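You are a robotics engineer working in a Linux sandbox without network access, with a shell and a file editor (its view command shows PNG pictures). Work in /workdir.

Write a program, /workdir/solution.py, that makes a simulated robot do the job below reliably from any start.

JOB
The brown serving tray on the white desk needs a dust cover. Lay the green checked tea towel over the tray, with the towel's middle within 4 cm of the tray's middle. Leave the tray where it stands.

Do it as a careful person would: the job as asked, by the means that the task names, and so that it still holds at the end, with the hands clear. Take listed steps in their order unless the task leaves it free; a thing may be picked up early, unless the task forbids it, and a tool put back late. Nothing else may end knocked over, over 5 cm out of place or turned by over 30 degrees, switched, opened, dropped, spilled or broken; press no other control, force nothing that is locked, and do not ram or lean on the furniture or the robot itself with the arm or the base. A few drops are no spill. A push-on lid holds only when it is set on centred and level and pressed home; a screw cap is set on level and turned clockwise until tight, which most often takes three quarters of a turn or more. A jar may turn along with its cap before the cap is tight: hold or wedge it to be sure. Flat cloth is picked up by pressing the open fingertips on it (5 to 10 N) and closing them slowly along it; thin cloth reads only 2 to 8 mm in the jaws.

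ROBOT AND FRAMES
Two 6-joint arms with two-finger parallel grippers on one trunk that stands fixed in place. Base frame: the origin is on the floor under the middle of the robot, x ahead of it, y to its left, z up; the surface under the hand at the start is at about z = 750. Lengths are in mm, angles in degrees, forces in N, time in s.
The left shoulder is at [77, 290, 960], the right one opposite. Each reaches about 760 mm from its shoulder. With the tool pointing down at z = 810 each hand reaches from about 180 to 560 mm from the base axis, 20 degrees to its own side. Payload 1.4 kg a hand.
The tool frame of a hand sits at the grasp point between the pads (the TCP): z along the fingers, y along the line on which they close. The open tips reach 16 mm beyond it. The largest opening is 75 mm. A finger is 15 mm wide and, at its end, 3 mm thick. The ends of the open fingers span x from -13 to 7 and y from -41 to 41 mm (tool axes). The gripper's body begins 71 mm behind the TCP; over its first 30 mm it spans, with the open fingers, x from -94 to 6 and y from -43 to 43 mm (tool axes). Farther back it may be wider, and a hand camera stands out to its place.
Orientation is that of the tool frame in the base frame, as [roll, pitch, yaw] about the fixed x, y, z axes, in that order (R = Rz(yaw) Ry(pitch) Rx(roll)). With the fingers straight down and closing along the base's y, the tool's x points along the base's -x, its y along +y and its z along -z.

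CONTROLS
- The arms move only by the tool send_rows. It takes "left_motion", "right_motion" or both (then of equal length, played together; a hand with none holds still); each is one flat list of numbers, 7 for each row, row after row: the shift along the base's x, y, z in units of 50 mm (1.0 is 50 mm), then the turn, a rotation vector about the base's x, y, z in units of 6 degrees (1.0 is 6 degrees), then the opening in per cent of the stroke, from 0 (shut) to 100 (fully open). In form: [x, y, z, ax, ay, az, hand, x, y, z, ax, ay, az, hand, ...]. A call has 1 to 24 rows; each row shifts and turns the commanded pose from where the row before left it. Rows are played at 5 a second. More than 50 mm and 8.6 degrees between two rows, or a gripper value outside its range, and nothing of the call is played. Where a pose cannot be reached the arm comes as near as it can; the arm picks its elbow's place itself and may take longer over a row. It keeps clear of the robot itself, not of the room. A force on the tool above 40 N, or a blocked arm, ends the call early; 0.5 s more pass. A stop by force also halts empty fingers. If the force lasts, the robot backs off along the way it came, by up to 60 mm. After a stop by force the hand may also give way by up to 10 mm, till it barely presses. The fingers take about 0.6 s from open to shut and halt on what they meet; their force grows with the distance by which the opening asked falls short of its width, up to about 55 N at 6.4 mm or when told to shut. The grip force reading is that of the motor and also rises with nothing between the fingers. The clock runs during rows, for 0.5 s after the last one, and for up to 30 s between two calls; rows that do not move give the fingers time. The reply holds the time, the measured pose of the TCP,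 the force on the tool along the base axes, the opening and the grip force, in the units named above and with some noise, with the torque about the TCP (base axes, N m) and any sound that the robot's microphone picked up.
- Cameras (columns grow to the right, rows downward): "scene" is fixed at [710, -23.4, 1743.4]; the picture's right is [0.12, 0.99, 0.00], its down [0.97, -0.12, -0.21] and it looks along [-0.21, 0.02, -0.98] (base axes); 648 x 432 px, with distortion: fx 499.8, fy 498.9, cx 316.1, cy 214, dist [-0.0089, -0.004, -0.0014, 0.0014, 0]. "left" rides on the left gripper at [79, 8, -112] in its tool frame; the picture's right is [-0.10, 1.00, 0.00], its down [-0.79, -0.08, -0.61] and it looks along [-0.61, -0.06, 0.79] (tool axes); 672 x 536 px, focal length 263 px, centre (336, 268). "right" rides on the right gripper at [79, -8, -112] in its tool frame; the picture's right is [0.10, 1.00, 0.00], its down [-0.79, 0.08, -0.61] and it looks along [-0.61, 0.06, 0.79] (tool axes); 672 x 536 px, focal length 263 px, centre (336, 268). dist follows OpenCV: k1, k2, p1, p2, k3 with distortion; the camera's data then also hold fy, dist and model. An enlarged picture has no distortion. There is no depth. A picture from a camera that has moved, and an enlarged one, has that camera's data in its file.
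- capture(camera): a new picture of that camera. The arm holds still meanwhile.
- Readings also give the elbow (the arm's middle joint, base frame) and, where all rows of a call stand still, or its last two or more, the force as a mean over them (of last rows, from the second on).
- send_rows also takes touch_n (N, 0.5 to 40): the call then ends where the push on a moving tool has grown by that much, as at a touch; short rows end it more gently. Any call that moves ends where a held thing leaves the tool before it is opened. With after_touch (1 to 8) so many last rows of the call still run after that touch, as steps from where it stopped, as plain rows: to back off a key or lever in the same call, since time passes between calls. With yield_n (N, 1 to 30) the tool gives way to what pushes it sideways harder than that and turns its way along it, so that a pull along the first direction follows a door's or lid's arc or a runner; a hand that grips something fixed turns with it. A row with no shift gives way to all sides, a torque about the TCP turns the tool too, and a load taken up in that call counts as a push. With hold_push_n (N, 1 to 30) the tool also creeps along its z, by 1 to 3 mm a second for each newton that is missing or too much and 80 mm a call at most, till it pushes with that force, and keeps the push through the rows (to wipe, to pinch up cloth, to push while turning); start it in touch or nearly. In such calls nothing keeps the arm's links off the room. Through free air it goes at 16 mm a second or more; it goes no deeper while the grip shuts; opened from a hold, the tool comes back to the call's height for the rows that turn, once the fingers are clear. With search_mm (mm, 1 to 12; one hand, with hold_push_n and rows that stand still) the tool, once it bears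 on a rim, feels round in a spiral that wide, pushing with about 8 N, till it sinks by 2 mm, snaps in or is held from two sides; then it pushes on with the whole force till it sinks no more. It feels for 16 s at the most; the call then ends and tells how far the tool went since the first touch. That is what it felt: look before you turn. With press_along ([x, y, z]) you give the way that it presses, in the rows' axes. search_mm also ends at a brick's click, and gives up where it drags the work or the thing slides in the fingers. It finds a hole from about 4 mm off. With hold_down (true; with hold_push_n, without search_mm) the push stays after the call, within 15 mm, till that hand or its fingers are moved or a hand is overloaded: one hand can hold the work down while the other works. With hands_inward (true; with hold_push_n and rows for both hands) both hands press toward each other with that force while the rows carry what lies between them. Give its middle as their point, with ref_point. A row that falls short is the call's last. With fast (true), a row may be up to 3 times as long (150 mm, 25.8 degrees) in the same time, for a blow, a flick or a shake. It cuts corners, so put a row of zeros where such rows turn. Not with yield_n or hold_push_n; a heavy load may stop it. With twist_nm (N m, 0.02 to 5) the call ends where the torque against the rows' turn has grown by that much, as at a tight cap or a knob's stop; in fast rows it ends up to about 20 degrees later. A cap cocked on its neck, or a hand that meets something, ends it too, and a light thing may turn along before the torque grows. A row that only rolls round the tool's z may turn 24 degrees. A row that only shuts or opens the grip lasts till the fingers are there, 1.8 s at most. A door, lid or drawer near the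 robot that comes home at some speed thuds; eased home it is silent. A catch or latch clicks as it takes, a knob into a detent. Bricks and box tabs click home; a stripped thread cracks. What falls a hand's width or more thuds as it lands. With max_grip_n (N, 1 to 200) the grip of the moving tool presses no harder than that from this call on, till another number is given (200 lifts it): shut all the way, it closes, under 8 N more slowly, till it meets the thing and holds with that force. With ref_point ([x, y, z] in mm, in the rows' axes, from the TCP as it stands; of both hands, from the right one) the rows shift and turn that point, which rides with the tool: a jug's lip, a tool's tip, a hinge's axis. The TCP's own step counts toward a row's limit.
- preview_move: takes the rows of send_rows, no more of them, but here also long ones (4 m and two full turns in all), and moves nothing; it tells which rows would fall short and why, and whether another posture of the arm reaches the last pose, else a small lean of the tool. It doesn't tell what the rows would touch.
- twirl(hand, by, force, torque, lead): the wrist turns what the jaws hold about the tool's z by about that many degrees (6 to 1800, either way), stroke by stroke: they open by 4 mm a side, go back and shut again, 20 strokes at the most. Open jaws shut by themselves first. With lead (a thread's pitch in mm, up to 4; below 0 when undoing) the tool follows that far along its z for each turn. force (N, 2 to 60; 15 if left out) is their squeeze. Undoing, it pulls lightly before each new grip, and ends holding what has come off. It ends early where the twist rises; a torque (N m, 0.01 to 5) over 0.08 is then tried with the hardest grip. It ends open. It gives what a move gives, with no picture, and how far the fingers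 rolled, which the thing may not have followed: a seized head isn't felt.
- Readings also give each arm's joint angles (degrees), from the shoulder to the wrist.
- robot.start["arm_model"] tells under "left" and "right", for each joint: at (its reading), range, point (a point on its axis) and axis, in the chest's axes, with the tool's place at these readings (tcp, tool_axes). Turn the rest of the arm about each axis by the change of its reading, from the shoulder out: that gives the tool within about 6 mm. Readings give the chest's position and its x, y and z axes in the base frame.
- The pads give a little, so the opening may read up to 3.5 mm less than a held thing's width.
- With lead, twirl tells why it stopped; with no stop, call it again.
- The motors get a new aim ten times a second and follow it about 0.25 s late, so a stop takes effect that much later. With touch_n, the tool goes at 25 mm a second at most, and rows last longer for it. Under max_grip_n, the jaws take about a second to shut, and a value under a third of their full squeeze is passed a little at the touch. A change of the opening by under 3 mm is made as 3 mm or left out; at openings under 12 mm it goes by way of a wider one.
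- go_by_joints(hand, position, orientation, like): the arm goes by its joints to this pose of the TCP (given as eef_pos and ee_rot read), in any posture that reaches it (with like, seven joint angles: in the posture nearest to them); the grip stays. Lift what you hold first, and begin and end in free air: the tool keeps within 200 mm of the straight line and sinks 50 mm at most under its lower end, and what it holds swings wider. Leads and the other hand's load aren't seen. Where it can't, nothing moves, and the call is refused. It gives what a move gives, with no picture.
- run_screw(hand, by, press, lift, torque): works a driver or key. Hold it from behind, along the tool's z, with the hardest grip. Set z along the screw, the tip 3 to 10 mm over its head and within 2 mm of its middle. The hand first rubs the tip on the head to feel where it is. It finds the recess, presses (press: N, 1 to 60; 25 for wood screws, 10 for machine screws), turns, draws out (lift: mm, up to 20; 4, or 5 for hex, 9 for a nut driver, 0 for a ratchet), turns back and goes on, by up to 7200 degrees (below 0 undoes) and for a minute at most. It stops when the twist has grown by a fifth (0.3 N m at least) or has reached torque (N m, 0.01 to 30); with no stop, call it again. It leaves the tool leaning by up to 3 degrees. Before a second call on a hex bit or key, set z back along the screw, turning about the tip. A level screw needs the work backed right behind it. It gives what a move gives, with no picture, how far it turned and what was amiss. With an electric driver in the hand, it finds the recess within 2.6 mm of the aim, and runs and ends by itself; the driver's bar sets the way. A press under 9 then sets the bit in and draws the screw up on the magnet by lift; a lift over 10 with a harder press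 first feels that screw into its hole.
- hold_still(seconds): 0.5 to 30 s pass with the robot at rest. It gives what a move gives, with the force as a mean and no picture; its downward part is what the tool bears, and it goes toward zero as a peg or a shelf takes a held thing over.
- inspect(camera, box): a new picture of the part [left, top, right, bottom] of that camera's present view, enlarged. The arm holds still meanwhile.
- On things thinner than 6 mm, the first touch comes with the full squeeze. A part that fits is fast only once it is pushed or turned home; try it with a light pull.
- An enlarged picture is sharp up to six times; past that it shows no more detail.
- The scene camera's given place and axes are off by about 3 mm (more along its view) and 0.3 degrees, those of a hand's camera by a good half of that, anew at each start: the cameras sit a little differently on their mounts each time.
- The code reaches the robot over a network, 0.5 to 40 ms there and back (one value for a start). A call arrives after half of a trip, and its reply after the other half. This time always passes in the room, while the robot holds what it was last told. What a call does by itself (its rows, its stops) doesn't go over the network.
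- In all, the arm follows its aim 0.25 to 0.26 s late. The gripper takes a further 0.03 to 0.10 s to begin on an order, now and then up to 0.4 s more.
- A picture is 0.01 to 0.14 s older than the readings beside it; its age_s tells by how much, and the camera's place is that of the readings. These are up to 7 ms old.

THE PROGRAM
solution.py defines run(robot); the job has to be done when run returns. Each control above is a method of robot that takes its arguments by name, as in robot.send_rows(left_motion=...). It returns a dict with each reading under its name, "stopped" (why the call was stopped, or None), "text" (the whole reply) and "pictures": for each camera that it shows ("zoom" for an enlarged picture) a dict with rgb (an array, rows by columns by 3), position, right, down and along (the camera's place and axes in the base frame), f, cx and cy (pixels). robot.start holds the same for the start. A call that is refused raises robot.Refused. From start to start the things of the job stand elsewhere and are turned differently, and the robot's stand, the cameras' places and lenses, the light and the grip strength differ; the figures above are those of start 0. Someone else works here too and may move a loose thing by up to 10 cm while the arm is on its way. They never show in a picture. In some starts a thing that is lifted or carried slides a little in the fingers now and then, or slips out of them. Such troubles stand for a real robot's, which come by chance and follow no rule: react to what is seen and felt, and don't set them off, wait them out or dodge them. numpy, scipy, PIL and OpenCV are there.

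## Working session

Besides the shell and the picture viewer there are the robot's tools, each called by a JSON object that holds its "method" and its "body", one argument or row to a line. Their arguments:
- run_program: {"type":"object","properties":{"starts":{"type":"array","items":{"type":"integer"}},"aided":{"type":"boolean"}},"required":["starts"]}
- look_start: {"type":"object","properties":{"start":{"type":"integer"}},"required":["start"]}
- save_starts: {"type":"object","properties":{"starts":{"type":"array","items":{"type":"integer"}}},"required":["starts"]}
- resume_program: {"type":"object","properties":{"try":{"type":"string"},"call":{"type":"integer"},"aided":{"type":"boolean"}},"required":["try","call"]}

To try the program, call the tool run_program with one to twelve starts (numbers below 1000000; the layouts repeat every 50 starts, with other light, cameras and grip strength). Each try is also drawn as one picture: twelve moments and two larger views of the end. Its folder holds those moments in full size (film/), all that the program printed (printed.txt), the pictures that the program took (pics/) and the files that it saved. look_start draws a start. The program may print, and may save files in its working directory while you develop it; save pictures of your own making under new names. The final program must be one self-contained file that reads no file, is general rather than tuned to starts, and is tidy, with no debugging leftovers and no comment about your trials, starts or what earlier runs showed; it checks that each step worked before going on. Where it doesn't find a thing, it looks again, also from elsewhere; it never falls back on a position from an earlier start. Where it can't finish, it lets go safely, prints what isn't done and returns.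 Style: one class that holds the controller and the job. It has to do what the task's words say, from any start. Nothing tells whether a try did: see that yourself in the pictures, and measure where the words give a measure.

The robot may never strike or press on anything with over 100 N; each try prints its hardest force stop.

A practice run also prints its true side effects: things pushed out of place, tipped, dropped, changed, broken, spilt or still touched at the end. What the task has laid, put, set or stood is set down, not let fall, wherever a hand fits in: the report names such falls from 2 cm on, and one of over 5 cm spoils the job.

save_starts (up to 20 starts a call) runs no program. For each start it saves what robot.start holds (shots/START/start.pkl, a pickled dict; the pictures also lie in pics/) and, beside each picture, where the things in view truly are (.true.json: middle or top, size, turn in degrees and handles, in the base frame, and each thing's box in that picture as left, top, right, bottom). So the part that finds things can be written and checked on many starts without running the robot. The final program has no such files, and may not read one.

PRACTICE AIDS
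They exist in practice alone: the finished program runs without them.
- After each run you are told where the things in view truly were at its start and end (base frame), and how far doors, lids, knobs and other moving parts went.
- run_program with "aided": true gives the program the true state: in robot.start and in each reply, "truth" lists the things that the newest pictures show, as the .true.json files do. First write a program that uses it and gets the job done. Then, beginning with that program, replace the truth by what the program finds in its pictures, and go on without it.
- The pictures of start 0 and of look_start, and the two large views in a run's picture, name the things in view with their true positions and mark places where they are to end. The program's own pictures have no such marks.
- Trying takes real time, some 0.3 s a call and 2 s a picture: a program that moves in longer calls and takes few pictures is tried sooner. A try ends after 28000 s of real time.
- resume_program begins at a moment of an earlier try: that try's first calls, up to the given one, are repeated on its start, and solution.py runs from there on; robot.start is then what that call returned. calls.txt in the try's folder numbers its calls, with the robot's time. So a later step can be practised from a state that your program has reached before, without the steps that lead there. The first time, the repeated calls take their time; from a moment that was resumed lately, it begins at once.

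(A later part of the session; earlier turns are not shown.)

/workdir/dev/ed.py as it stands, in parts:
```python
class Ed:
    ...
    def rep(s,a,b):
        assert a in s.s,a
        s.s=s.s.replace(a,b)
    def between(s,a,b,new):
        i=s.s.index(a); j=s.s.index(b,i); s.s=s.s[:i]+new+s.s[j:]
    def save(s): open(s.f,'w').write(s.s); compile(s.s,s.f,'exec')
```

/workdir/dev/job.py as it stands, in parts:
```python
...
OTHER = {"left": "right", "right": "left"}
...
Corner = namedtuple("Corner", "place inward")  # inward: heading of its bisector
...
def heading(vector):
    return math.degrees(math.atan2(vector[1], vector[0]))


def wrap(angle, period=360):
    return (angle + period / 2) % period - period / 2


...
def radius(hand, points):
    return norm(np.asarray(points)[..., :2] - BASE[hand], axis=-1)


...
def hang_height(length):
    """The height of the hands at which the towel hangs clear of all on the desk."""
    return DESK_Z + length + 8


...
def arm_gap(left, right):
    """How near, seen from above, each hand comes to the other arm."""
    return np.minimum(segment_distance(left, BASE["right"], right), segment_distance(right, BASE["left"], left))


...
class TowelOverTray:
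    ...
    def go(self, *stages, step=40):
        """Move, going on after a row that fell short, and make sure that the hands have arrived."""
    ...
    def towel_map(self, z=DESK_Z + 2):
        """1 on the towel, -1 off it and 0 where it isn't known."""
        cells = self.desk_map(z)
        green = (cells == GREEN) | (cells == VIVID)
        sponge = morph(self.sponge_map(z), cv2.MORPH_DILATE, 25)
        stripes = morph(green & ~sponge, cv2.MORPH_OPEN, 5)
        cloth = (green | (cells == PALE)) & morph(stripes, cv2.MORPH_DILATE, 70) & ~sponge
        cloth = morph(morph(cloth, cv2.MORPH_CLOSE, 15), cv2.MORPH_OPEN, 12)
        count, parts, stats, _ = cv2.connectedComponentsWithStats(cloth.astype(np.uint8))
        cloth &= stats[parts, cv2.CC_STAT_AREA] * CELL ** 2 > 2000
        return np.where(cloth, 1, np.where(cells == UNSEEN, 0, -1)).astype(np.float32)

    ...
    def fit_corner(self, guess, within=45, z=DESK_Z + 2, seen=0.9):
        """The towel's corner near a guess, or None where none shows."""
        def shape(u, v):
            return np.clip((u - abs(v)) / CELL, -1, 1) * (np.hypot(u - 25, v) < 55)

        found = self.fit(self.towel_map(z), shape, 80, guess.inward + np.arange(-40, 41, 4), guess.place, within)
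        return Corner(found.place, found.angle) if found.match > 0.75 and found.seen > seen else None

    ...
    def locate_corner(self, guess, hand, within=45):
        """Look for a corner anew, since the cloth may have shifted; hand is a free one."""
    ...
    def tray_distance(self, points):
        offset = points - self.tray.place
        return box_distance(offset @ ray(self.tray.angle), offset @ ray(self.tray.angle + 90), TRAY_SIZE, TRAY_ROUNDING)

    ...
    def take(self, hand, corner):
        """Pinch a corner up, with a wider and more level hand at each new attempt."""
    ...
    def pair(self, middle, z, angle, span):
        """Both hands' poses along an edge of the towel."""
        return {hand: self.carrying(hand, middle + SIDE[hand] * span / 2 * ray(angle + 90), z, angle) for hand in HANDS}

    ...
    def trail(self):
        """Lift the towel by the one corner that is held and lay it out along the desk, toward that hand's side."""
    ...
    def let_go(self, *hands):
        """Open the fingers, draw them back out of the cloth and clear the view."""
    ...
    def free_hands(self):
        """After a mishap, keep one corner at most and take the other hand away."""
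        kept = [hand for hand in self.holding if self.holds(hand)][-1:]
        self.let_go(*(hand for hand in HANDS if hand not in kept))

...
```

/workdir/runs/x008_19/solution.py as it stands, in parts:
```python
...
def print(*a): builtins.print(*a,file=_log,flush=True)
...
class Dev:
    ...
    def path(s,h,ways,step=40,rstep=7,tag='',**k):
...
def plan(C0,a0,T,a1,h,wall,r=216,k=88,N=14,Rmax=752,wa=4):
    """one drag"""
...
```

```bash
cd /workdir && sed -n 330,680p dev/job.py
```

```text
        cloth &= stats[parts, cv2.CC_STAT_AREA] * CELL ** 2 > 2000
        return np.where(cloth, 1, np.where(cells == UNSEEN, 0, -1)).astype(np.float32)

    def tray_map(self):
        """1 on the tray, -1 off it and 0 where it isn't known or lies under the towel."""
        cells = self.desk_map(RIM_Z - 2)
        hidden = (cells == UNSEEN) | (self.towel_map(RIM_Z - 2) > 0)
        return np.where(cells == BROWN, 1, np.where(hidden, 0, -1)).astype(np.float32)

    @staticmethod
    def fit(evidence, shape, size, angles, near=None, within=0.0):
        """The place and angle at which a shape agrees best with a map.

        shape(u, v) is 1 inside, -1 just outside and 0 elsewhere; size bounds its radius.
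        """
        half = int(size / CELL)
        x, y = np.mgrid[-half:half + 1, -half:half + 1] * CELL
        allowed = np.ones(evidence.shape, bool) if near is None else norm(GRID - near, axis=-1) <= within
        rows, columns = np.nonzero(allowed)
        if not len(rows):
            return Fit(near, 0.0, 0.0, 0.0)
        top, bottom, left, right = rows.min(), rows.max() + 1, columns.min(), columns.max() + 1
        window = np.pad(evidence, half)[top:bottom + 2 * half, left:right + 2 * half]
        best = None
        for angle in angles:
            c, s = ray(angle)
            template = shape(x * c + y * s, y * c - x * s).astype(np.float32)
            score = cv2.matchTemplate(window, template, cv2.TM_CCORR)
            score[~allowed[top:bottom, left:right]] = -np.inf
            i, j = np.unravel_index(score.argmax(), score.shape)
            if best is None or score[i, j] > best[0]:
                best = (score[i, j], i, j, angle, template)
        score, i, j, angle, template = best
        seen = np.sum(abs(template * window[i:i + 2 * half + 1, j:j + 2 * half + 1]))
        return Fit(GRID[top + i, left + j], float(angle), score / max(seen, 1), seen / abs(template).sum())

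    def fit_box(self, evidence, size, rounding=0.0):
        def shape(u, v):
            distance = box_distance(u, v, size, rounding)
            return np.clip(-distance / CELL, -1, 1) * (distance < 20)

        bound = norm(size) / 2 + 25
        rough = self.fit(evidence, shape, bound, range(-90, 90, 6))
        return self.fit(evidence, shape, bound, rough.angle + np.arange(-5, 5.5), rough.place, 25)

    def fit_corner(self, guess, within=45, z=DESK_Z + 2, seen=0.9):
        """The towel's corner near a guess, or None where none shows."""
        def shape(u, v):
            return np.clip((u - abs(v)) / CELL, -1, 1) * (np.hypot(u - 25, v) < 55)

        found = self.fit(self.towel_map(z), shape, 80, guess.inward + np.arange(-40, 41, 4), guess.place, within)
        return Corner(found.place, found.angle) if found.match > 0.75 and found.seen > seen else None

    def find_desk_ends(self):
        """The x of the desk's front edge and of the wall; where one doesn't show, the things on the desk bound it."""
        picture = self.views[0][0]
        things = (self.towel_map() > 0) | (self.tray_distance(GRID) < 0)
        level = self.from_above(picture, np.log(picture["rgb"].astype(np.float32).mean(-1) + 2), DESK_Z, np.nan)
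        level[morph(things, cv2.MORPH_DILATE, 20)] = np.nan

        def lines(contrast, least):
            rows = [row[np.isfinite(row)] for row in contrast]
            return GRID[8:-8, 0, 0][[len(row) > 50 and np.median(row) > least for row in rows]]

        nearer, here, farther = level[:-16], level[8:-8], level[16:]
        steps, gaps = lines(np.minimum(here, farther) - nearer, 0.3), lines(np.minimum(nearer, farther) - here, 0.25)
        first, last = GRID[things, 0].min(), GRID[things, 0].max()
        return max(steps[steps < first + 60] - 18, default=first - 30), min(gaps[gaps > last - 60], default=last + 30)

    def find(self, fit, hand):
        """Find a thing in the scene picture; failing that, look from a hand at its side, then from the other."""
        self.look()
        for viewer, place in ((hand, (550, 250 * SIDE[hand])), (OTHER[hand], (550, 0))):
            if found := fit():
                return found
            self.look_with(viewer, np.array(place, float))
        return fit()

    def fit_tray(self):
        found = self.fit_box(self.tray_map(), TRAY_SIZE, TRAY_ROUNDING)
        return found if found.match > 0.85 and found.seen > 0.5 else None

    def fit_towel(self):
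        found = self.fit_box(self.towel_map(), TOWEL_SIZE)
        return found if found.match > 0.3 and found.seen > 0.5 else None

    def locate_corner(self, guess, hand, within=45):
        """Look for a corner anew, since the cloth may have shifted; hand is a free one."""
        self.look()
        corner = self.fit_corner(guess, within) or self.fit_corner(guess, 130)
        if corner is None:
            self.look_with(hand, guess.place)
            corner = self.fit_corner(guess, 130)
        if corner is None:
            raise Trouble("a corner of the towel was not found")
        return corner

    # ---------------------------------------------------------------- planning

    @staticmethod
    def grip_spot(hand, corner, opening=PINCH_OPENING):
        """Where to pinch a corner so that both fingers are just on the cloth, and the tool's skew."""
        skew = np.clip(wrap(corner.inward - bearing(hand, corner.place), 180), -36, 36)
        closing = ray(bearing(hand, corner.place) + skew + 90) * STROKE * opening / 200
        edges = ray(corner.inward - 45), ray(corner.inward + 45)
        return corner.place + sum(edge * (MARGIN + abs(edge @ closing)) for edge in edges), skew

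    def pinchable(self, hand, corner, leeway=0):
        """Whether a corner lies on the desk, within reach and clear of the tray."""
        spot = self.grip_spot(hand, corner)[0]
        slack = min(spot[0] - self.front, PINCH_REACH + 20 - radius(hand, spot), self.tray_distance(spot) - 35)
        return slack + leeway > 0

    def depth(self):
        """How far, on average, the hands hold the edge from its corners."""
        return np.mean([self.holding[hand].depth if hand in self.holding else GRIP_DEPTH for hand in HANDS])

    def span(self, width):
        """How far apart the hands are when the edge between them is all but taut."""
        return width - 18 - 2 * self.depth()

    def within_reach(self, hand, places, farthest):
        reach = radius(hand, places)
        return (reach > 170) & (reach < farthest) & (places[..., 0] > 200) & (places[..., 0] < self.wall - 45)

    def free_run(self, ends, angle, way, width, length):
        """How long a run leads up to each end, and whether the towel would then touch the clutter."""
        ahead, aside = way * ray(angle), ray(angle + 90)
        runs = np.arange(0, length + 41, 5)
        track = ends[:, None] - runs[:, None] * ahead
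        hands = {hand: track + SIDE[hand] * self.span(width) / 2 * aside for hand in HANDS}
        free = arm_gap(hands["left"], hands["right"]) > ARM_GAP
        for hand, places in hands.items():
            free &= self.within_reach(hand, places, carry_reach(np.where(runs < 100, RELEASE_Z, hang_height(length))))
        run = 5.0 * (np.cumprod(free, axis=1).sum(1) - 1)
        # Cloth that is dragged takes light things along, so the run is cut short where it would meet one.
        offset = ends[:, None] - self.clutter
        in_lane = (abs(offset @ aside) < width / 2 + 10) & (offset @ ahead > -45)
        room = np.where(in_lane, offset @ ahead - 20, np.inf).min(1, initial=np.inf)
        return np.minimum(run, np.maximum(room, length - 55)), room < length - 55

    def tows(self, middles, ends, angle, way, width, length):
        """The shifts by which the right hand alone should draw the laid towel on, where the left cannot follow."""
        diagonal = ray(angle - heading((way * length, width)))
        hand = ends - self.span(width) / 2 * ray(angle + 90)
        free = self.within_reach("right", hand[:, None] + np.arange(0, 231, 5)[:, None] * diagonal, FULL_REACH)
        tow = np.minimum((self.tray.place - middles) @ diagonal, 5 * (np.cumprod(free, axis=1).sum(1) - 1) + TOW_LEAD)
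        return np.outer(np.where(tow > 25, tow, 0), diagonal)

    def plan_lay(self, way, width, length, drift=(0.0, 0.0)):
        """The best heading and place for laying the towel, held by an edge of this width.

        With way 1 the hands move outward as they sink, with way -1 toward the robot.
        drift is how far ahead and to the left of the aim the towel lands.
        """
        u, v = np.mgrid[-140:141:20, -100:101:20].reshape(2, -1)
        inside = box_distance(u, v, TRAY_SIZE, TRAY_ROUNDING) < 0
        spots = np.outer(u[inside], ray(self.tray.angle)) + np.outer(v[inside], ray(self.tray.angle + 90))
        shifts = np.mgrid[-160:51:5, -40:211:10].reshape(2, -1).T
        lead = self.depth() + 8  # how far the held edge lands beyond the hands
        best = None
        for angle in range(-50, 56, 5):
            axes = np.array([ray(angle), ray(angle + 90)])
            landings = self.tray.place + shifts @ axes
            ends = landings + (np.array([way * (length / 2 - lead), 7]) - drift) @ axes
            run, touches = self.free_run(ends, angle, way, width, length)
            tows = self.tows(landings, ends, angle, way, width, length)
            tow = norm(tows, axis=1)
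            along, across = (shifts + tows @ axes.T).T
            short = np.maximum(length - self.depth() - run, 0)
            near = along - length / 2 + 12 + short * (way > 0)
            far = along + length / 2 - 12 - short * (way < 0)
            depth, breadth = axes @ spots.T
            margins = depth - near[:, None], far[:, None] - depth, width / 2 - 15 - abs(breadth - across[:, None])
            cover = np.prod([0.5 + 0.5 * np.tanh(m / 14) for m in margins], axis=0).mean(1)
            error = np.hypot(along, across)
            score = (cover - 0.002 * error - 0.008 * np.maximum(error - 20, 0) - 0.001 * short
                     - 0.0002 * (length - run) - 0.0004 * abs(angle - 10) - 0.03 * (touches + (tow > 0) + tow / 50))
            score[run < 100] = -np.inf
            k = score.argmax()
            if best is None or score[k] > best.score:
                best = Plan(score[k], way, width, length, angle, ends[k] - way * run[k] * axes[0], ends[k],
                            landings[k], landings[k] + tows[k])
        return best

    def choose_hold(self, towel):
        """The two corners to take, by hand, and the plan that goes with them; None if no two will do."""
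        half = np.array(TOWEL_SIZE) / 2
        corners = []
        for k, (u, v) in enumerate([(1, 1), (-1, 1), (-1, -1), (1, -1)]):
            place = towel.place + u * half[0] * ray(towel.angle) + v * half[1] * ray(towel.angle + 90)
            guess = Corner(place, towel.angle + 225 + 90 * k)
            corners.append(self.fit_corner(guess) or guess)
        options = []
        for k in range(4):
            width, length = TOWEL_SIZE if k % 2 == 0 else TOWEL_SIZE[::-1]
            for way, pair in ((-1, (corners[k], corners[(k + 1) % 4])), (1, (corners[(k + 1) % 4], corners[k]))):
                hold = dict(zip(HANDS, pair))
                spots = {hand: self.grip_spot(hand, hold[hand])[0] for hand in HANDS}
                beyond = {hand: max(radius(hand, spots[hand]) - PINCH_REACH, 0) for hand in HANDS}
                crossed = all(bearing(hand, spots["left"]) < bearing(hand, spots["right"]) for hand in HANDS)
                if beyond["right"] > 0 or beyond["left"] > 260 or crossed or arm_gap(spots["left"], spots["right"]) < 50:
                    continue
                if min(self.tray_distance(spot) for spot in spots.values()) < 35:
                    continue
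                plan = self.plan_lay(way, width, length)
                options.append((plan.score - 0.0001 * beyond["left"], hold, plan))
        best = max(options, key=lambda option: option[0], default=None)
        return best[1:] if best and best[0] > 0.3 else None

    def tray_distance(self, points):
        offset = points - self.tray.place
        return box_distance(offset @ ray(self.tray.angle), offset @ ray(self.tray.angle + 90), TRAY_SIZE, TRAY_ROUNDING)

    # ---------------------------------------------------------------- handling

    def touch(self, hand, spot, skew, cant):
        """Rest the open fingertips on a spot; cant lowers the left one of them."""
        attitude = self.pose(hand, spot, DESK_Z + 14, 20, skew=skew, most=36)[1]
        hover = self.pose(hand, spot, DESK_Z + 75, lean(attitude), skew=skew)
        attitude = Rotation.from_rotvec([*(-cant * ray(bearing(hand, spot) + skew)), 0], degrees=True) * attitude
        point = np.array([*spot, DESK_Z]) - attitude.apply(FINGERTIP)
        if norm(self.where(hand)[0] - point) > 70:
            self.go({hand: hover})
        self.go({hand: (point + [0, 0, 14], attitude)}, step=15)
        # Leaning fingers would slide outward as they are pressed down.
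        back = min(lean(attitude), 20) * 0.3 * ray(bearing(hand, spot))
        self.move({hand: (point - [*back, 4], attitude)}, step=8)

    def aim(self, hand, corner, cant):
        """Set the fingertips on a corner, guided by the hand's camera; returns the corner as seen from there."""
        spot, skew = self.grip_spot(hand, corner, self.opening[hand])
        for tolerance in (6, 9, 14):
            self.touch(hand, spot, skew, cant)
            corner = self.corner_at_fingers(hand, corner)
            if corner is None:
                break
            miss = self.grip_spot(hand, corner, self.opening[hand])[0] - self.fingertips(hand)[:2]
            if norm(miss) < tolerance:
                return corner
            spot = spot + miss
            if radius(hand, spot) > PINCH_REACH + 35:
                break
            self.rise(hand)
        return None

    def corner_at_fingers(self, hand, guess):
        self.views = []
        self.look(hand)
        return self.fit_corner(guess, 45, self.fingertips(hand)[2] + 1, 0.5)

    def rise(self, hand):
        """Take the push off and lift the fingertips a little."""
        point, attitude = self.where(hand)
        self.move({hand: (point + [0, 0, 55], attitude)}, step=15)

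    def pinch(self, hand):
        """Press the open fingers on the cloth and close them along it; true if they hold it."""
        way = np.array([*(-0.4 * ray(bearing(hand, self.where(hand)[0]))), -1])
        closing = [self.opening[hand]] * 2 + list(range(self.opening[hand], 19, -5)) + [0] * 5
        self.set_jaws([hand], closing, hold_push_n=7, press_along=(way / norm(way)).tolist())
        for _ in range(4):
            if self.state[hand + "_finger_force"] > FIRM_GRIP:
                break
            self.set_jaws([hand], [20] * 2 + [0] * 5)
        return self.pinches(hand)

    def take(self, hand, corner):
        """Pinch a corner up, with a wider and more level hand at each new attempt."""
        cant = 0.0
        for attempt, opening in enumerate((PINCH_OPENING, 60, 70, 70, 80, 80)):
            if not self.pinchable(hand, corner, leeway=15):
                raise Trouble("a corner of the towel lies where it cannot be pinched")
            self.opening[hand] = opening
            seen = self.aim(hand, corner, cant)
            if not seen and attempt > 1 and norm(self.fingertips(hand)[:2] - corner.place) < 80:
                seen = corner
            if seen:
                offset = seen.place - self.fingertips(hand)[:2]
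                if self.pinch(hand):
                    self.rise(hand)
                    if self.pinches(hand):
                        depth = (STROKE * opening / 200 - offset @ ray(seen.inward)) / math.sqrt(2)
                        self.holding[hand] = Grip(depth, self.state[hand + "_finger_force"])
                        return
                elif after := self.corner_at_fingers(hand, seen):
                    # One finger alone drags the cloth toward the other, which is too high.
                    dragged = (after.place - self.fingertips(hand)[:2] - offset) @ ray(bearing(hand, seen.place) + 90)
                    cant += np.clip(dragged / 4, -4, 4) / (attempt + 1)
            self.rise(hand)
            self.let_go(hand)
            corner = self.locate_corner(corner, hand)
        raise Trouble("a corner of the towel could not be pinched up")

    def draw_near(self, hand, far, near):
        """Drag the towel by the edge opposite a far corner, until the hand can reach that corner.

        The other hand takes the near corner, at the far one's side, and keeps it.
        """
        along = (far.place - near.place) / norm(far.place - near.place)
        across = ray(2 * near.inward - heading(along))
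        width = min(TOWEL_SIZE) if norm(far.place - near.place) > np.mean(TOWEL_SIZE) else max(TOWEL_SIZE)
        third = Corner(near.place + width * across, heading(along - across))
        self.take(hand, self.fit_corner(third) or third)
        found = self.locate_corner(near, OTHER[hand])
        self.take(OTHER[hand], found)
        far = Corner(far.place + found.place - near.place, far.inward)
        places = {h: self.where(h)[0][:2] for h in HANDS}
        # The towel goes to the far hand's side as well, as far as the other hand can follow.
        aside = max((s for s in range(0, 71, 10) if radius(OTHER[hand], places[OTHER[hand]] + s * across) < 550), default=0)
        spot = self.grip_spot(hand, far)[0] + aside / 2 * across
        pull = min(range(0, 260, 5), key=lambda p: abs(radius(hand, spot - p * along) - PINCH_REACH + 40))
        room = min(place[0] for place in places.values()) - max(self.front + 25, 230)
        drag = np.clip(room / max(along[0], 0.1), 0, pull)
        # Where the desk ends, raising the edge draws the cloth on; its slack is then folded onto the desk.
        lift = min(1.45 * (pull - drag), 220)
        self.go(*({h: self.pose(h, places[h] + aside * across - back * along, DESK_Z + 42 + up, 0 if h == hand else 20)
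                   for h in HANDS} for back, up in ((drag, 0), (drag, lift), (drag - lift / 3, 0))), step=14)
        self.let_go(hand)
        return Corner(far.place + aside / 2 * across - pull * along, far.inward)

    def make_room(self, hand, other_spot, span):
        """Carry the first corner to where the other hand has room and the edge has slack."""
        point, _ = self.where(hand)
        places = point[:2] + np.mgrid[-150:151:10, -250:251:10].reshape(2, -1).T
        gaps = arm_gap(*((places, other_spot) if hand == "left" else (other_spot, places)))
        score = np.minimum(gaps, 120) - 0.2 * norm(places - point[:2], axis=1)
        score -= 3 * np.maximum(norm(places - other_spot, axis=1) - span + 15, 0)
        score -= 3 * np.maximum(radius(hand, places) - PINCH_REACH, 0)
        score -= 3 * np.maximum(self.front + 80 - places[:, 0], 0)
        best = score.argmax()
        z = min(DESK_Z + 45 + 0.4 * norm(places[best] - point[:2]), 840)
        # Leaning the fingers takes the wrist back, out of the other arm's way.
        self.go({hand: self.pose(hand, places[best], z, np.interp(gaps[best], [140, 200], [48, 20]))}, step=20)

    def carrying(self, hand, place, z, angle):
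        """The pose of a hand that carries the towel at a heading; its roll follows the cloth as far as it may."""
        roll = np.clip(angle + self.twists[hand] - bearing(hand, place), -80, 80)
        return self.pose(hand, place, z, np.interp(z, [RELEASE_Z, 1050], [15, 40]), roll,
                         most=np.interp(z, [RELEASE_Z, 900], [78, 95]))

    def pair(self, middle, z, angle, span):
        """Both hands' poses along an edge of the towel."""
        return {hand: self.carrying(hand, middle + SIDE[hand] * span / 2 * ray(angle + 90), z, angle) for hand in HANDS}

    def edge(self):
        """The middle, heading and length of the line between the hands."""
        left, right = (self.where(hand)[0][:2] for hand in HANDS)
        return (left + right) / 2, wrap(heading(left - right) - 90), norm(left - right)

    def hang(self, plan):
```

```bash
cd /workdir && sed -n 680,1000p dev/job.py; cat dev/dbg.py; cat dev/res.sh; cat dev/fin.py
```

```text
    def hang(self, plan):
        """Raise the held edge till the towel hangs free and flat in front of the robot."""
        middle, angle, span = self.edge()
        for hand in HANDS:
            point, attitude = self.where(hand)
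            yaw = heading(attitude.as_matrix()[:, 1]) - 90
            self.twists[hand] = bearing(hand, point) + wrap(yaw - bearing(hand, point)) - angle
        low = max(self.where(hand)[0][2] for hand in HANDS)
        goal = np.array([440, np.clip(middle[1], -100, 100) / 2])
        self.go(*(self.pair(middle + share * (goal - middle), np.interp(share, [0, 0.75], [low, hang_height(plan.length)]),
                            (1 - share) * angle, span + share * (self.span(plan.width) - span))
                  for share in np.linspace(0, 1, 9)[1:]), step=25)
        if self.edge()[2] < self.span(plan.width) - 40:
            raise Trouble("the hands do not hold the corners that were meant")

    def carry(self, plan):
        """Carry the hanging towel to the head of the run and let it come to rest."""
        middle, angle, _ = self.edge()
        stages = [self.pair(middle + share * (plan.start - middle), hang_height(plan.length),
                            angle + share * (plan.heading - angle), self.span(plan.width))
                  for share in np.linspace(0, 1, 6)[1:]]
        self.go(*stages, step=25)
        self.go(stages[-1])
        self.state.update(self.robot.hold_still(seconds=1.5))

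    def arc(self, plan):
        """The stages that set the hem down, swing the held edge over it and drag out the slack."""
        first, last = DESK_Z + plan.length - 50, RELEASE_Z + 30
        swing = plan.end - plan.start - 60 * plan.way * ray(plan.heading)
        track = [(plan.start, hang_height(plan.length))]
        track += [(plan.start + s * swing, last + c * (first - last)) for c, s in map(ray, np.linspace(0, 90, 16))]
        track += [(plan.end, RELEASE_Z)]
        return [self.pair(place, z, plan.heading, self.span(plan.width)) for place, z in track]

    def tow(self, plan, shift):
        """Draw the laid towel on along its diagonal, with the right hand alone."""
        place, shift = self.where("right")[0][:2], shift * (1 - TOW_LEAD / norm(shift))
        self.let_go("left")
        for share, z in ((0.2, RELEASE_Z + 25), (1, RELEASE_Z + 25), (1, RELEASE_Z)):
            self.go({"right": self.carrying("right", place + share * shift, z, plan.heading)}, step=10)

    def trail(self):
        """Lift the towel by the one corner that is held and lay it out along the desk, toward that hand's side."""
        (hand,) = self.holding
        start, end = (np.array([max(self.front + 130, 360), y]) for y in {"left": (-60, 400), "right": (220, -240)}[hand])
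        here, low, high = self.where(hand)[0][:2], RELEASE_Z - 10, hang_height(norm(TOWEL_SIZE) - 70)
        track = [(here + 0.3 * (start - here), high), (start, high)]
        track += [(start + s * (end - start), low + c * (high - low)) for c, s in map(ray, np.linspace(0, 90, 10))]
        self.go(*({hand: self.carrying(hand, place, z, 0)} for place, z in track), step=20)

    def let_go(self, *hands):
        """Open the fingers, draw them back out of the cloth and clear the view."""
        self.holding = {hand: grip for hand, grip in self.holding.items() if hand not in hands}
        self.set_jaws(hands, (20, 35, 45, 45))
        back, up = {}, {}
        for hand in hands:
            point, attitude = self.where(hand)
            back[hand] = (point - 45 * attitude.as_matrix()[:, 2] + [0, 0, 30], attitude)
            reach = np.clip(radius(hand, point) - 150, 250, 450)
            up[hand] = self.pose(hand, BASE[hand] + reach * ray(bearing(hand, point) + 8 * SIDE[hand]), 980, 20)
        self.move(back, step=15)
        self.move(up)
        self.park(*hands)

    # --------------------------------------------------------------------- job

    def measure(self, plan):
        """The towel's middle, the share of the tray that it covers and the share of it that lies open."""
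        self.look()
        evidence, size = self.towel_map(RIM_Z - 8), np.array(TOWEL_SIZE) - 25
        box = self.fit_box(evidence, size)
        offset = GRID - box.place
        inside = box_distance(offset @ ray(box.angle), offset @ ray(box.angle + 90), size) < 0
        cloth = (evidence > 0) | (inside & (evidence == 0))
        if not cloth.any():
            raise Trouble("the towel does not show")
        spread = cloth.sum() * CELL ** 2 / np.prod(TOWEL_SIZE)
        # The cloth that doesn't show is gathered at the edge that was held.
        middle = GRID[cloth].mean(0) + np.clip(75 * (0.92 - spread), 0, 20) * plan.way * ray(plan.heading)
        return Result(middle, cloth[self.tray_distance(GRID) < 0].mean(), spread)

    def tray_moved(self):
        """Look for the tray again and tell whether it stands elsewhere now."""
        self.look()
        found = self.fit_tray()
        if found is None or (norm(found.place - self.tray.place) < 12 and abs(wrap(found.angle - self.tray.angle, 180)) < 8):
            return False
        self.tray = found
        return True

    def survey(self):
        """Find the tray, the ends of the desk and what else stands on it."""
        self.park(*HANDS)
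        self.tray = self.find(self.fit_tray, "right")
        if self.tray is None:
            raise Trouble("the tray was not found")
        self.front, self.wall = self.find_desk_ends()
        self.look("right")
        self.clutter = GRID[::4, ::4][self.sponge_map(RIM_Z)[::4, ::4]]

    def pick_up(self, hold, plan):
        """Take two corners of the flat towel, the nearer one first."""
        second, first = sorted(HANDS, key=lambda hand: -radius(hand, hold[hand].place))
        if radius(second, self.grip_spot(second, hold[second])[0]) > PINCH_REACH:
            hold[second] = self.draw_near(second, hold[second], hold[first])
        else:
            self.take(first, hold[first])
        self.make_room(first, self.grip_spot(second, hold[second])[0], self.span(plan.width))
        self.take(second, self.locate_corner(hold[second], second))
        return plan

    def put_down(self, plan):
        """Lay the hanging towel on the tray; while it lands badly, lift it again and aim off."""
        drift = np.zeros(2)
        self.tray_moved()
        for tolerance, least_spread in ((17, 0.74), (22, 0.72), (math.inf, 0.69)):
            for _ in range(2):
                plan = self.plan_lay(plan.way, plan.width, plan.length, drift)
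                self.carry(plan)
                if not self.tray_moved():
                    break
            stages = self.arc(plan)
            self.go(*stages, step=18)
            self.go(stages[-1])
            middle, _, spread = self.measure(plan)
            tow = self.tows(middle[None], plan.end[None], plan.heading, plan.way, plan.width, plan.length)[0]
            error = norm(middle + tow - self.tray.place)
            if error < math.hypot(norm(plan.middle - self.tray.place), tolerance) and spread > least_spread:
                break
            drift += [0.8 * (middle - plan.landing) @ ray(plan.heading + turn) for turn in (0, 90)]
            self.go(*reversed(stages), step=25)
        else:
            raise Trouble("the towel does not open out")
        if tow.any():
            self.tow(plan, tow)
        self.let_go(*self.holding)
        return plan

    def take_tip(self, hands, merit):
        """Of the corners that stick out of a rumpled towel, pinch up the best by merit(hand, place)."""
        cloth = GRID[self.towel_map() > 0].astype(np.float32)
        tips = cv2.approxPolyDP(cv2.convexHull(cloth), 10, True)[:, 0] if len(cloth) else []
        corners = [self.fit_corner(Corner(tip, heading(cloth.mean(0) - tip)), 20) for tip in tips]
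        options = [(hand, c) for hand in hands for c in corners if c and self.pinchable(hand, c)]
        if not options:
            raise Trouble("no corner of the towel lies free and within reach")
        self.take(*max(options, key=lambda option: merit(option[0], option[1].place)))

    def unfold(self):
        """Get two neighbouring corners of a rumpled towel in hand.

        Trailed from one corner, the towel ends in the opposite one. Laid down by these two,
        it is folded along its diagonal and the other two corners stick out.
        """
        if not self.holding:
            self.take_tip(HANDS, lambda hand, place: -abs(radius(hand, place) - 420))
        (first,) = self.holding
        self.trail()
        self.look()
        self.take_tip([OTHER[first]], lambda hand, place: norm(place - self.where(first)[0][:2]))
        (width, length), diagonal = TOWEL_SIZE, norm(TOWEL_SIZE)
        start, end = np.array([max(self.front + 30, 290), 150]), np.array([self.front + 340, 150])
        fold = Plan(0, 1, diagonal, length, 0, start, end, None, None)
        self.hang(fold)
        self.carry(fold)
        self.go(*self.arc(fold), step=18)
        self.let_go("left")
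        self.look()
        self.look_with("left", end - (200, 80))
        self.take_tip(["left"], lambda hand, place: -place[0])
        if self.edge()[2] < self.span(np.mean(TOWEL_SIZE)):
            width, length = length, width
        return max((self.plan_lay(way, width, length) for way in (1, -1)), key=lambda plan: plan.score)

    def cover_tray(self):
        """One go at the job, however the towel lies or hangs."""
        if self.tray is None:
            self.survey()
        towel = None if self.holding else self.find(self.fit_towel, "left")
        choice = towel and self.choose_hold(towel)
        plan = self.pick_up(*choice) if choice else self.unfold()
        self.hang(plan)
        middle, cover, _ = self.measure(self.put_down(plan))
        error = norm(middle - self.tray.place)
        report = f"the towel's middle is {error:.0f} mm from the tray's and {cover:.0%} of the tray is covered"
        if error > MOST_ERROR or cover < LEAST_COVER:
            raise Trouble(report)
        return report

    def free_hands(self):
        """After a mishap, keep one corner at most and take the other hand away."""
        kept = [hand for hand in self.holding if self.holds(hand)][-1:]
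        self.let_go(*(hand for hand in HANDS if hand not in kept))

    def run(self):
        mishaps = (Trouble, self.robot.Refused)
        for _ in range(6):
            try:
                print(f"Done: {self.cover_tray()}.")
                return
            except mishaps as mishap:
                print(f"Setback: {mishap}.")
                self.free_hands()
        if self.holding:
            with contextlib.suppress(*mishaps):
                self.trail()
            self.let_go(*self.holding)
        print("Not done: the towel does not lie over the tray as asked.")


def run(robot):
    TowelOverTray(robot).run()


# ---- development logging
import sys, traceback
np.set_printoptions(suppress=True, precision=1, linewidth=200)
_log = open('log.txt', 'w')
def log(*a): print(*a, file=_log, flush=True)
class Spy:
    def __init__(s, r): s.r = r; s.start = r.start; s.Refused = r.Refused; s.truth = {t['name']: t for t in r.start.get('truth', [])}
    def __getattr__(s, n):
        def f(**k):
            r = getattr(s.r, n)(**k)
            if n == 'send_rows':
                for l in r['text'].split('\n'):
                    if not l.startswith(('left_', 'right_', 'chest', 'clock', 'left joints', 'right joints', 'stops so')) and l.strip(): log('  NOTE', l[:200], r['left_joint angles'], r['right_joint angles'])
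            if n == 'capture':
                for t in r.get('truth', []) or []:
                    s.truth[t['name']] = t
                    if t['name'] == 'tea towel': log('   towel', np.array(t['centre'], int).tolist(), np.array(t['own_corners'], int).tolist(), 'open', t['lies_open'])
            return r
        return f
class Dbg(TowelOverTray):
    def show(s, tag, h, goal=None):
        L = s.state; p, R = s.where(h)
        log(f"{tag} t={L['clock']} {h[0]} {p.round()} {'' if goal is None else 'err=%s' % (p-goal[0]).round()} F={np.round(L[h+'_wrist_force'])} w={L[h+'_width']} gf={L[h+'_finger_force']} tilt={lean(R):.0f} J7={L[h+'_joint angles'][6]:.0f}")
    def move(s, *st, **k):
        r = super().move(*st, **k); f = sys._getframe(1)
        if f.f_code.co_name == 'go': f = f.f_back
        for h in st[-1]: s.show(' ' + f.f_code.co_name, h, st[-1][h])
        return r
    def send(s, rows, **k):
        r = super().send(rows, **k)
        if 'hold_push_n' in k:
            for h in rows: s.show('PRESS', h)
        return r
    def plan_lay(s, *a):
        p = super().plan_lay(*a); log('plan', round(p.score, 3), p.way, p.width, 'n', p.heading, p.start.round(), p.end.round(), 'run', round(norm(p.start - p.end)), 'tow', round(norm(p.middle - p.landing)), 'off', (p.middle - s.tray.place).round(), 'clutter', len(s.clutter) and (s.clutter.min(0), s.clutter.max(0))); s.last_plan = p; return p
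    def locate_corner(s, g, *a):
        c = super().locate_corner(g, *a); t = s.robot.truth.get('tea towel')
        log('corner', c.place, round(c.inward), 'guess', g.place.round(), round(g.inward), '' if not t else 'off %d' % min(norm(np.array(t['own_corners'])[:, :2] - c.place, axis=1))); return c
    def fit_corner(s, g, within=45, z=DESK_Z + 2, seen=0.9):
        c = super().fit_corner(g, within, z, seen)
        if sys._getframe(1).f_code.co_name == 'corner_at_fingers':
            L = sys._getframe(1).f_locals; h = L['hand']
            log('  handview', h, None if c is None else f"{c.place} {c.inward:.0f} guess {g.place} {g.inward:.0f} miss {(s.grip_spot(h, c)[0] - s.fingertips(h)[:2]).round(1)} z {z:.0f}")
        return c
    def tray_moved(s):
        r = super().tray_moved(); log('TRAYMOVED' if r else 'traystill', s.tray.place, s.tray.angle, s.fit_tray() is not None); return r
    def free_hands(s):
        log('TROUBLE', sys.exc_info()[1]); super().free_hands()
    def pinch(s, h):
        r = super().pinch(h); s.show('SHUT', h); return r
    def measure(s, p):
        m, c, o = super().measure(p); t = s.robot.truth; x = ''; e = m - s.tray.place
        if t:
            te = np.array(t['tea towel']['centre'][:2]) - t['tray']['top'][:2]; d = te - ((p.landing if s.holding else p.middle) - s.tray.place)
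            x = f"true {te.round()} |{norm(te):.0f}| open {t['tea towel']['lies_open']} al/ac {(d@ray(p.heading))*p.way:.0f},{(d@ray(p.heading+90)):.0f}"
        if not t: x = f"aim {(p.landing if s.holding else p.middle) - s.tray.place}"
        log('HELD' if s.holding else 'RESULT', 'seen', e.round(), f"cov {c:.2f} spr {o:.2f}", x, f"{'SL'[int(p.width > 300)]}{p.way} n{p.heading} run{norm(p.end-p.start):.0f} tow{norm(p.middle-p.landing):.0f}"); return Result(m, c, o)
def run(robot):
    try: globals().get("X", Dbg)(Spy(robot)).run()
    except Trouble as e: log('TROUBLE', e)
# usage: res.sh RUN [notes] -> one block per start
for d in $(ls -d /workdir/runs/$1_start* | sort -t t -k3 -V); do echo "${d##*start}: $(grep -c PRESS $d/log.txt)p $(grep -c handview $d/log.txt)v $(grep -c ^HELD $d/log.txt)L $(grep -E '^(RESULT|TROUBLE)' $d/log.txt | tr '\n' ';' | sed 's/RESULT //g')"; [ -n "$H" ] && grep ^HELD $d/log.txt | cut -c1-120; grep -E "NOTE" $d/log.txt | sed 's/ hand out of reach, approached as far as the arm can//' | cut -c1-130 | head -${2:-3}; done
# final scene pictures of a run, cropped round the tray: fin.py RUN cols [index]
import sys,glob,json,cv2,numpy as np,re
sys.path.insert(0,'/workdir/dev'); from geo import truth
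run=sys.argv[1]; cols=int(sys.argv[2]); idx=[int(i) for i in sys.argv[3].split(',')] if len(sys.argv)>3 else [-1]
ims=[]; W=1600//cols
for d in sorted(glob.glob(f'/workdir/runs/{run}_start*'),key=lambda s:int(s.split('start')[1])):
  n=int(d.split('start')[1]); T=np.array(truth(n%50)['tray']['top'][:2])
  for i in idx:
    f=sorted(glob.glob(d+'/pics/*scene.png'))[i]; j=json.load(open(f[:-3]+'json')); im=cv2.imread(f)
    g=np.linspace(-290,290,W); X,Y=np.meshgrid(T[0]-g,T[1]-g,indexing='ij'); P=np.dstack([X,Y,np.full(X.shape,765.)])-j['position']
    dep=P@np.array(j['along']); u=j['cx']+j['f']*(P@np.array(j['right']))/dep; v=j['cy']+j.get('fy',j['f'])*(P@np.array(j['down']))/dep
    o=cv2.remap(im,u.astype('f4'),v.astype('f4'),cv2.INTER_CUBIC); o=cv2.convertScaleAbs(o,alpha=190/max(np.percentile(o,90),1))
    cv2.putText(o,str(n),(4,18),0,.6,(0,0,255),2); cv2.drawMarker(o,(W//2,W//2),(0,0,255),0,10); ims.append(o)
while len(ims)%cols: ims.append(np.zeros_like(ims[0]))
cv2.imwrite('/workdir/pics/m.png',np.vstack([np.hstack(ims[i:i+cols]) for i in range(0,len(ims),cols)]))
```

```bash
cd /workdir && cp dev/job.py dev/job_v11.py && cat dev/ed.py && awk 'length>120{print FILENAME":"FNR": "length}' dev/job.py; python3 -m pyflakes dev/job.py 2>&1 | head
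```

```text
class Ed:
    def __init__(s,f='/workdir/dev/job.py'): s.f=f; s.s=open(f).read()
    def rep(s,a,b):
        assert a in s.s,a
        s.s=s.s.replace(a,b)
    def between(s,a,b,new):
        i=s.s.index(a); j=s.s.index(b,i); s.s=s.s[:i]+new+s.s[j:]
    def save(s): open(s.f,'w').write(s.s); compile(s.s,s.f,'exec')
dev/job.py:531: 121
dev/job.py:639: 124
dev/job.py:689: 123
dev/job.py:724: 122
dev/job.py:765: 125
python3.13: No module named pyflakes
```

```bash
cd /workdir && cat > dev/p13.py <<'EOF'
import sys; sys.path.insert(0,'/workdir/dev')
from ed import Ed
e=Ed()
e.between('PINCH_OPENING = 55','CELL = 2.5','''PINCH_OPENING = 55        # per cent of the stroke
MARGIN = 8.0              # between an open fingertip and the edge of the cloth
FOLD_WIDTHS = (1.0, 8.0)  # what the jaws read with a fold of cloth between them
FIRM_GRIP = 30.0          # jaws that push less, in N, have stalled on their way
GRIP_DEPTH = 38.0         # how far from a corner a pinch usually holds the edge
TOW_LEAD = 10.0           # how much farther than the hand a towed towel gets, as its slack comes out

''')
e.rep('CELL = 2.5          # the desk','CELL = 2.5  # the desk')
e.rep('''                if beyond["right"] > 0 or beyond["left"] > 260 or crossed or arm_gap(spots["left"], spots["right"]) < 50:
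                    continue
                if min(self.tray_distance(spot) for spot in spots.values()) < 35:
                    continue
''','''                cramped = arm_gap(spots["left"], spots["right"]) < 50
                on_tray = min(map(self.tray_distance, spots.values())) < 35
                if beyond["right"] > 0 or beyond["left"] > 260 or crossed or cramped or on_tray:
                    continue
''')
e.rep('''        third = Corner(near.place + width * across, heading(along - across))
        self.take(hand, self.fit_corner(third) or third)
        found = self.locate_corner(near, OTHER[hand])
        self.take(OTHER[hand], found)
''','''        third = Corner(near.place + width * across, heading(along - across))
        self.take(hand, self.fit_corner(third) or third)
        helper = OTHER[hand]
        found = self.locate_corner(near, helper)
        self.take(helper, found)
''')
e.rep('if radius(OTHER[hand], places[OTHER[hand]] + s * across) < 550)','if radius(helper, places[helper] + s * across) < 550)')
e.rep('''        goal = np.array([440, np.clip(middle[1], -100, 100) / 2])
        self.go(*(self.pair(middle + share * (goal - middle), np.interp(share, [0, 0.75], [low, hang_height(plan.length)]),
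''','''        high = hang_height(plan.length)
        goal = np.array([440, np.clip(middle[1], -100, 100) / 2])
        self.go(*(self.pair(middle + share * (goal - middle), np.interp(share, [0, 0.75], [low, high]),
''')
e.rep('''        start, end = (np.array([max(self.front + 130, 360), y]) for y in {"left": (-60, 400), "right": (220, -240)}[hand])
''','''        lane = max(self.front + 130, 360)
        start, end = (np.array([lane, y]) for y in {"left": (-60, 400), "right": (220, -240)}[hand])
''')
e.rep('''        if found is None or (norm(found.place - self.tray.place) < 12 and abs(wrap(found.angle - self.tray.angle, 180)) < 8):
            return False
''','''        if found is None:
            return False
        if norm(found.place - self.tray.place) < 12 and abs(wrap(found.angle - self.tray.angle, 180)) < 8:
            return False
''')
e.rep('''                print(f"Setback: {mishap}.")
                self.free_hands()
''','''                print(f"Setback: {mishap}.")
                with contextlib.suppress(*mishaps):
                    self.free_hands()
''')
e.rep('''        if self.holding:
            with contextlib.suppress(*mishaps):
                self.trail()
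            self.let_go(*self.holding)
''','''        if len(self.holding) == 1:
            with contextlib.suppress(*mishaps):
                self.trail()
        if self.holding:
            self.let_go(*self.holding)
''')
e.save()
EOF
python3 dev/p13.py && awk 'length>120{print FILENAME":"FNR": "length}' dev/job.py
python3 - <<'EOF'
import ast,re
src=open('/workdir/dev/job.py').read()
t=ast.parse(src)
names=set()
for n in ast.walk(t):
    if isinstance(n,(ast.FunctionDef,ast.ClassDef)): names.add(n.name)
    if isinstance(n,ast.Name) and isinstance(n.ctx,ast.Store): names.add(n.id)
    if isinstance(n,ast.Attribute) and isinstance(n.ctx,ast.Store): names.add(n.attr)
    if isinstance(n,ast.arg): names.add(n.arg)
for k in sorted(names):
    if len(re.findall(r'\b'+k+r'\b',src))<2: print('once',k)
# unused locals
for f in ast.walk(t):
    if isinstance(f,ast.FunctionDef):
        st={n.id for n in ast.walk(f) if isinstance(n,ast.Name) and isinstance(n.ctx,ast.Store)}|{a.arg for a in f.args.args}
        ld={n.id for n in ast.walk(f) if isinstance(n,ast.Name) and isinstance(n.ctx,ast.Load)}
        u=st-ld-{'_','self'}
        if u: print(f.name,u)
EOF
cat dev/job.py dev/dbg.py > solution.py
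```

```text
once __init__
towel_map {'count'}
```

```bash
cd /workdir && sed -i 's/count, parts, stats, _ = cv2.connectedComponentsWithStats/_, parts, stats, _ = cv2.connectedComponentsWithStats/' dev/job.py && cat dev/job.py dev/dbg.py > solution.py && python3 -c "import ast;ast.parse(open('solution.py').read())"
```

```text
(no output)
```

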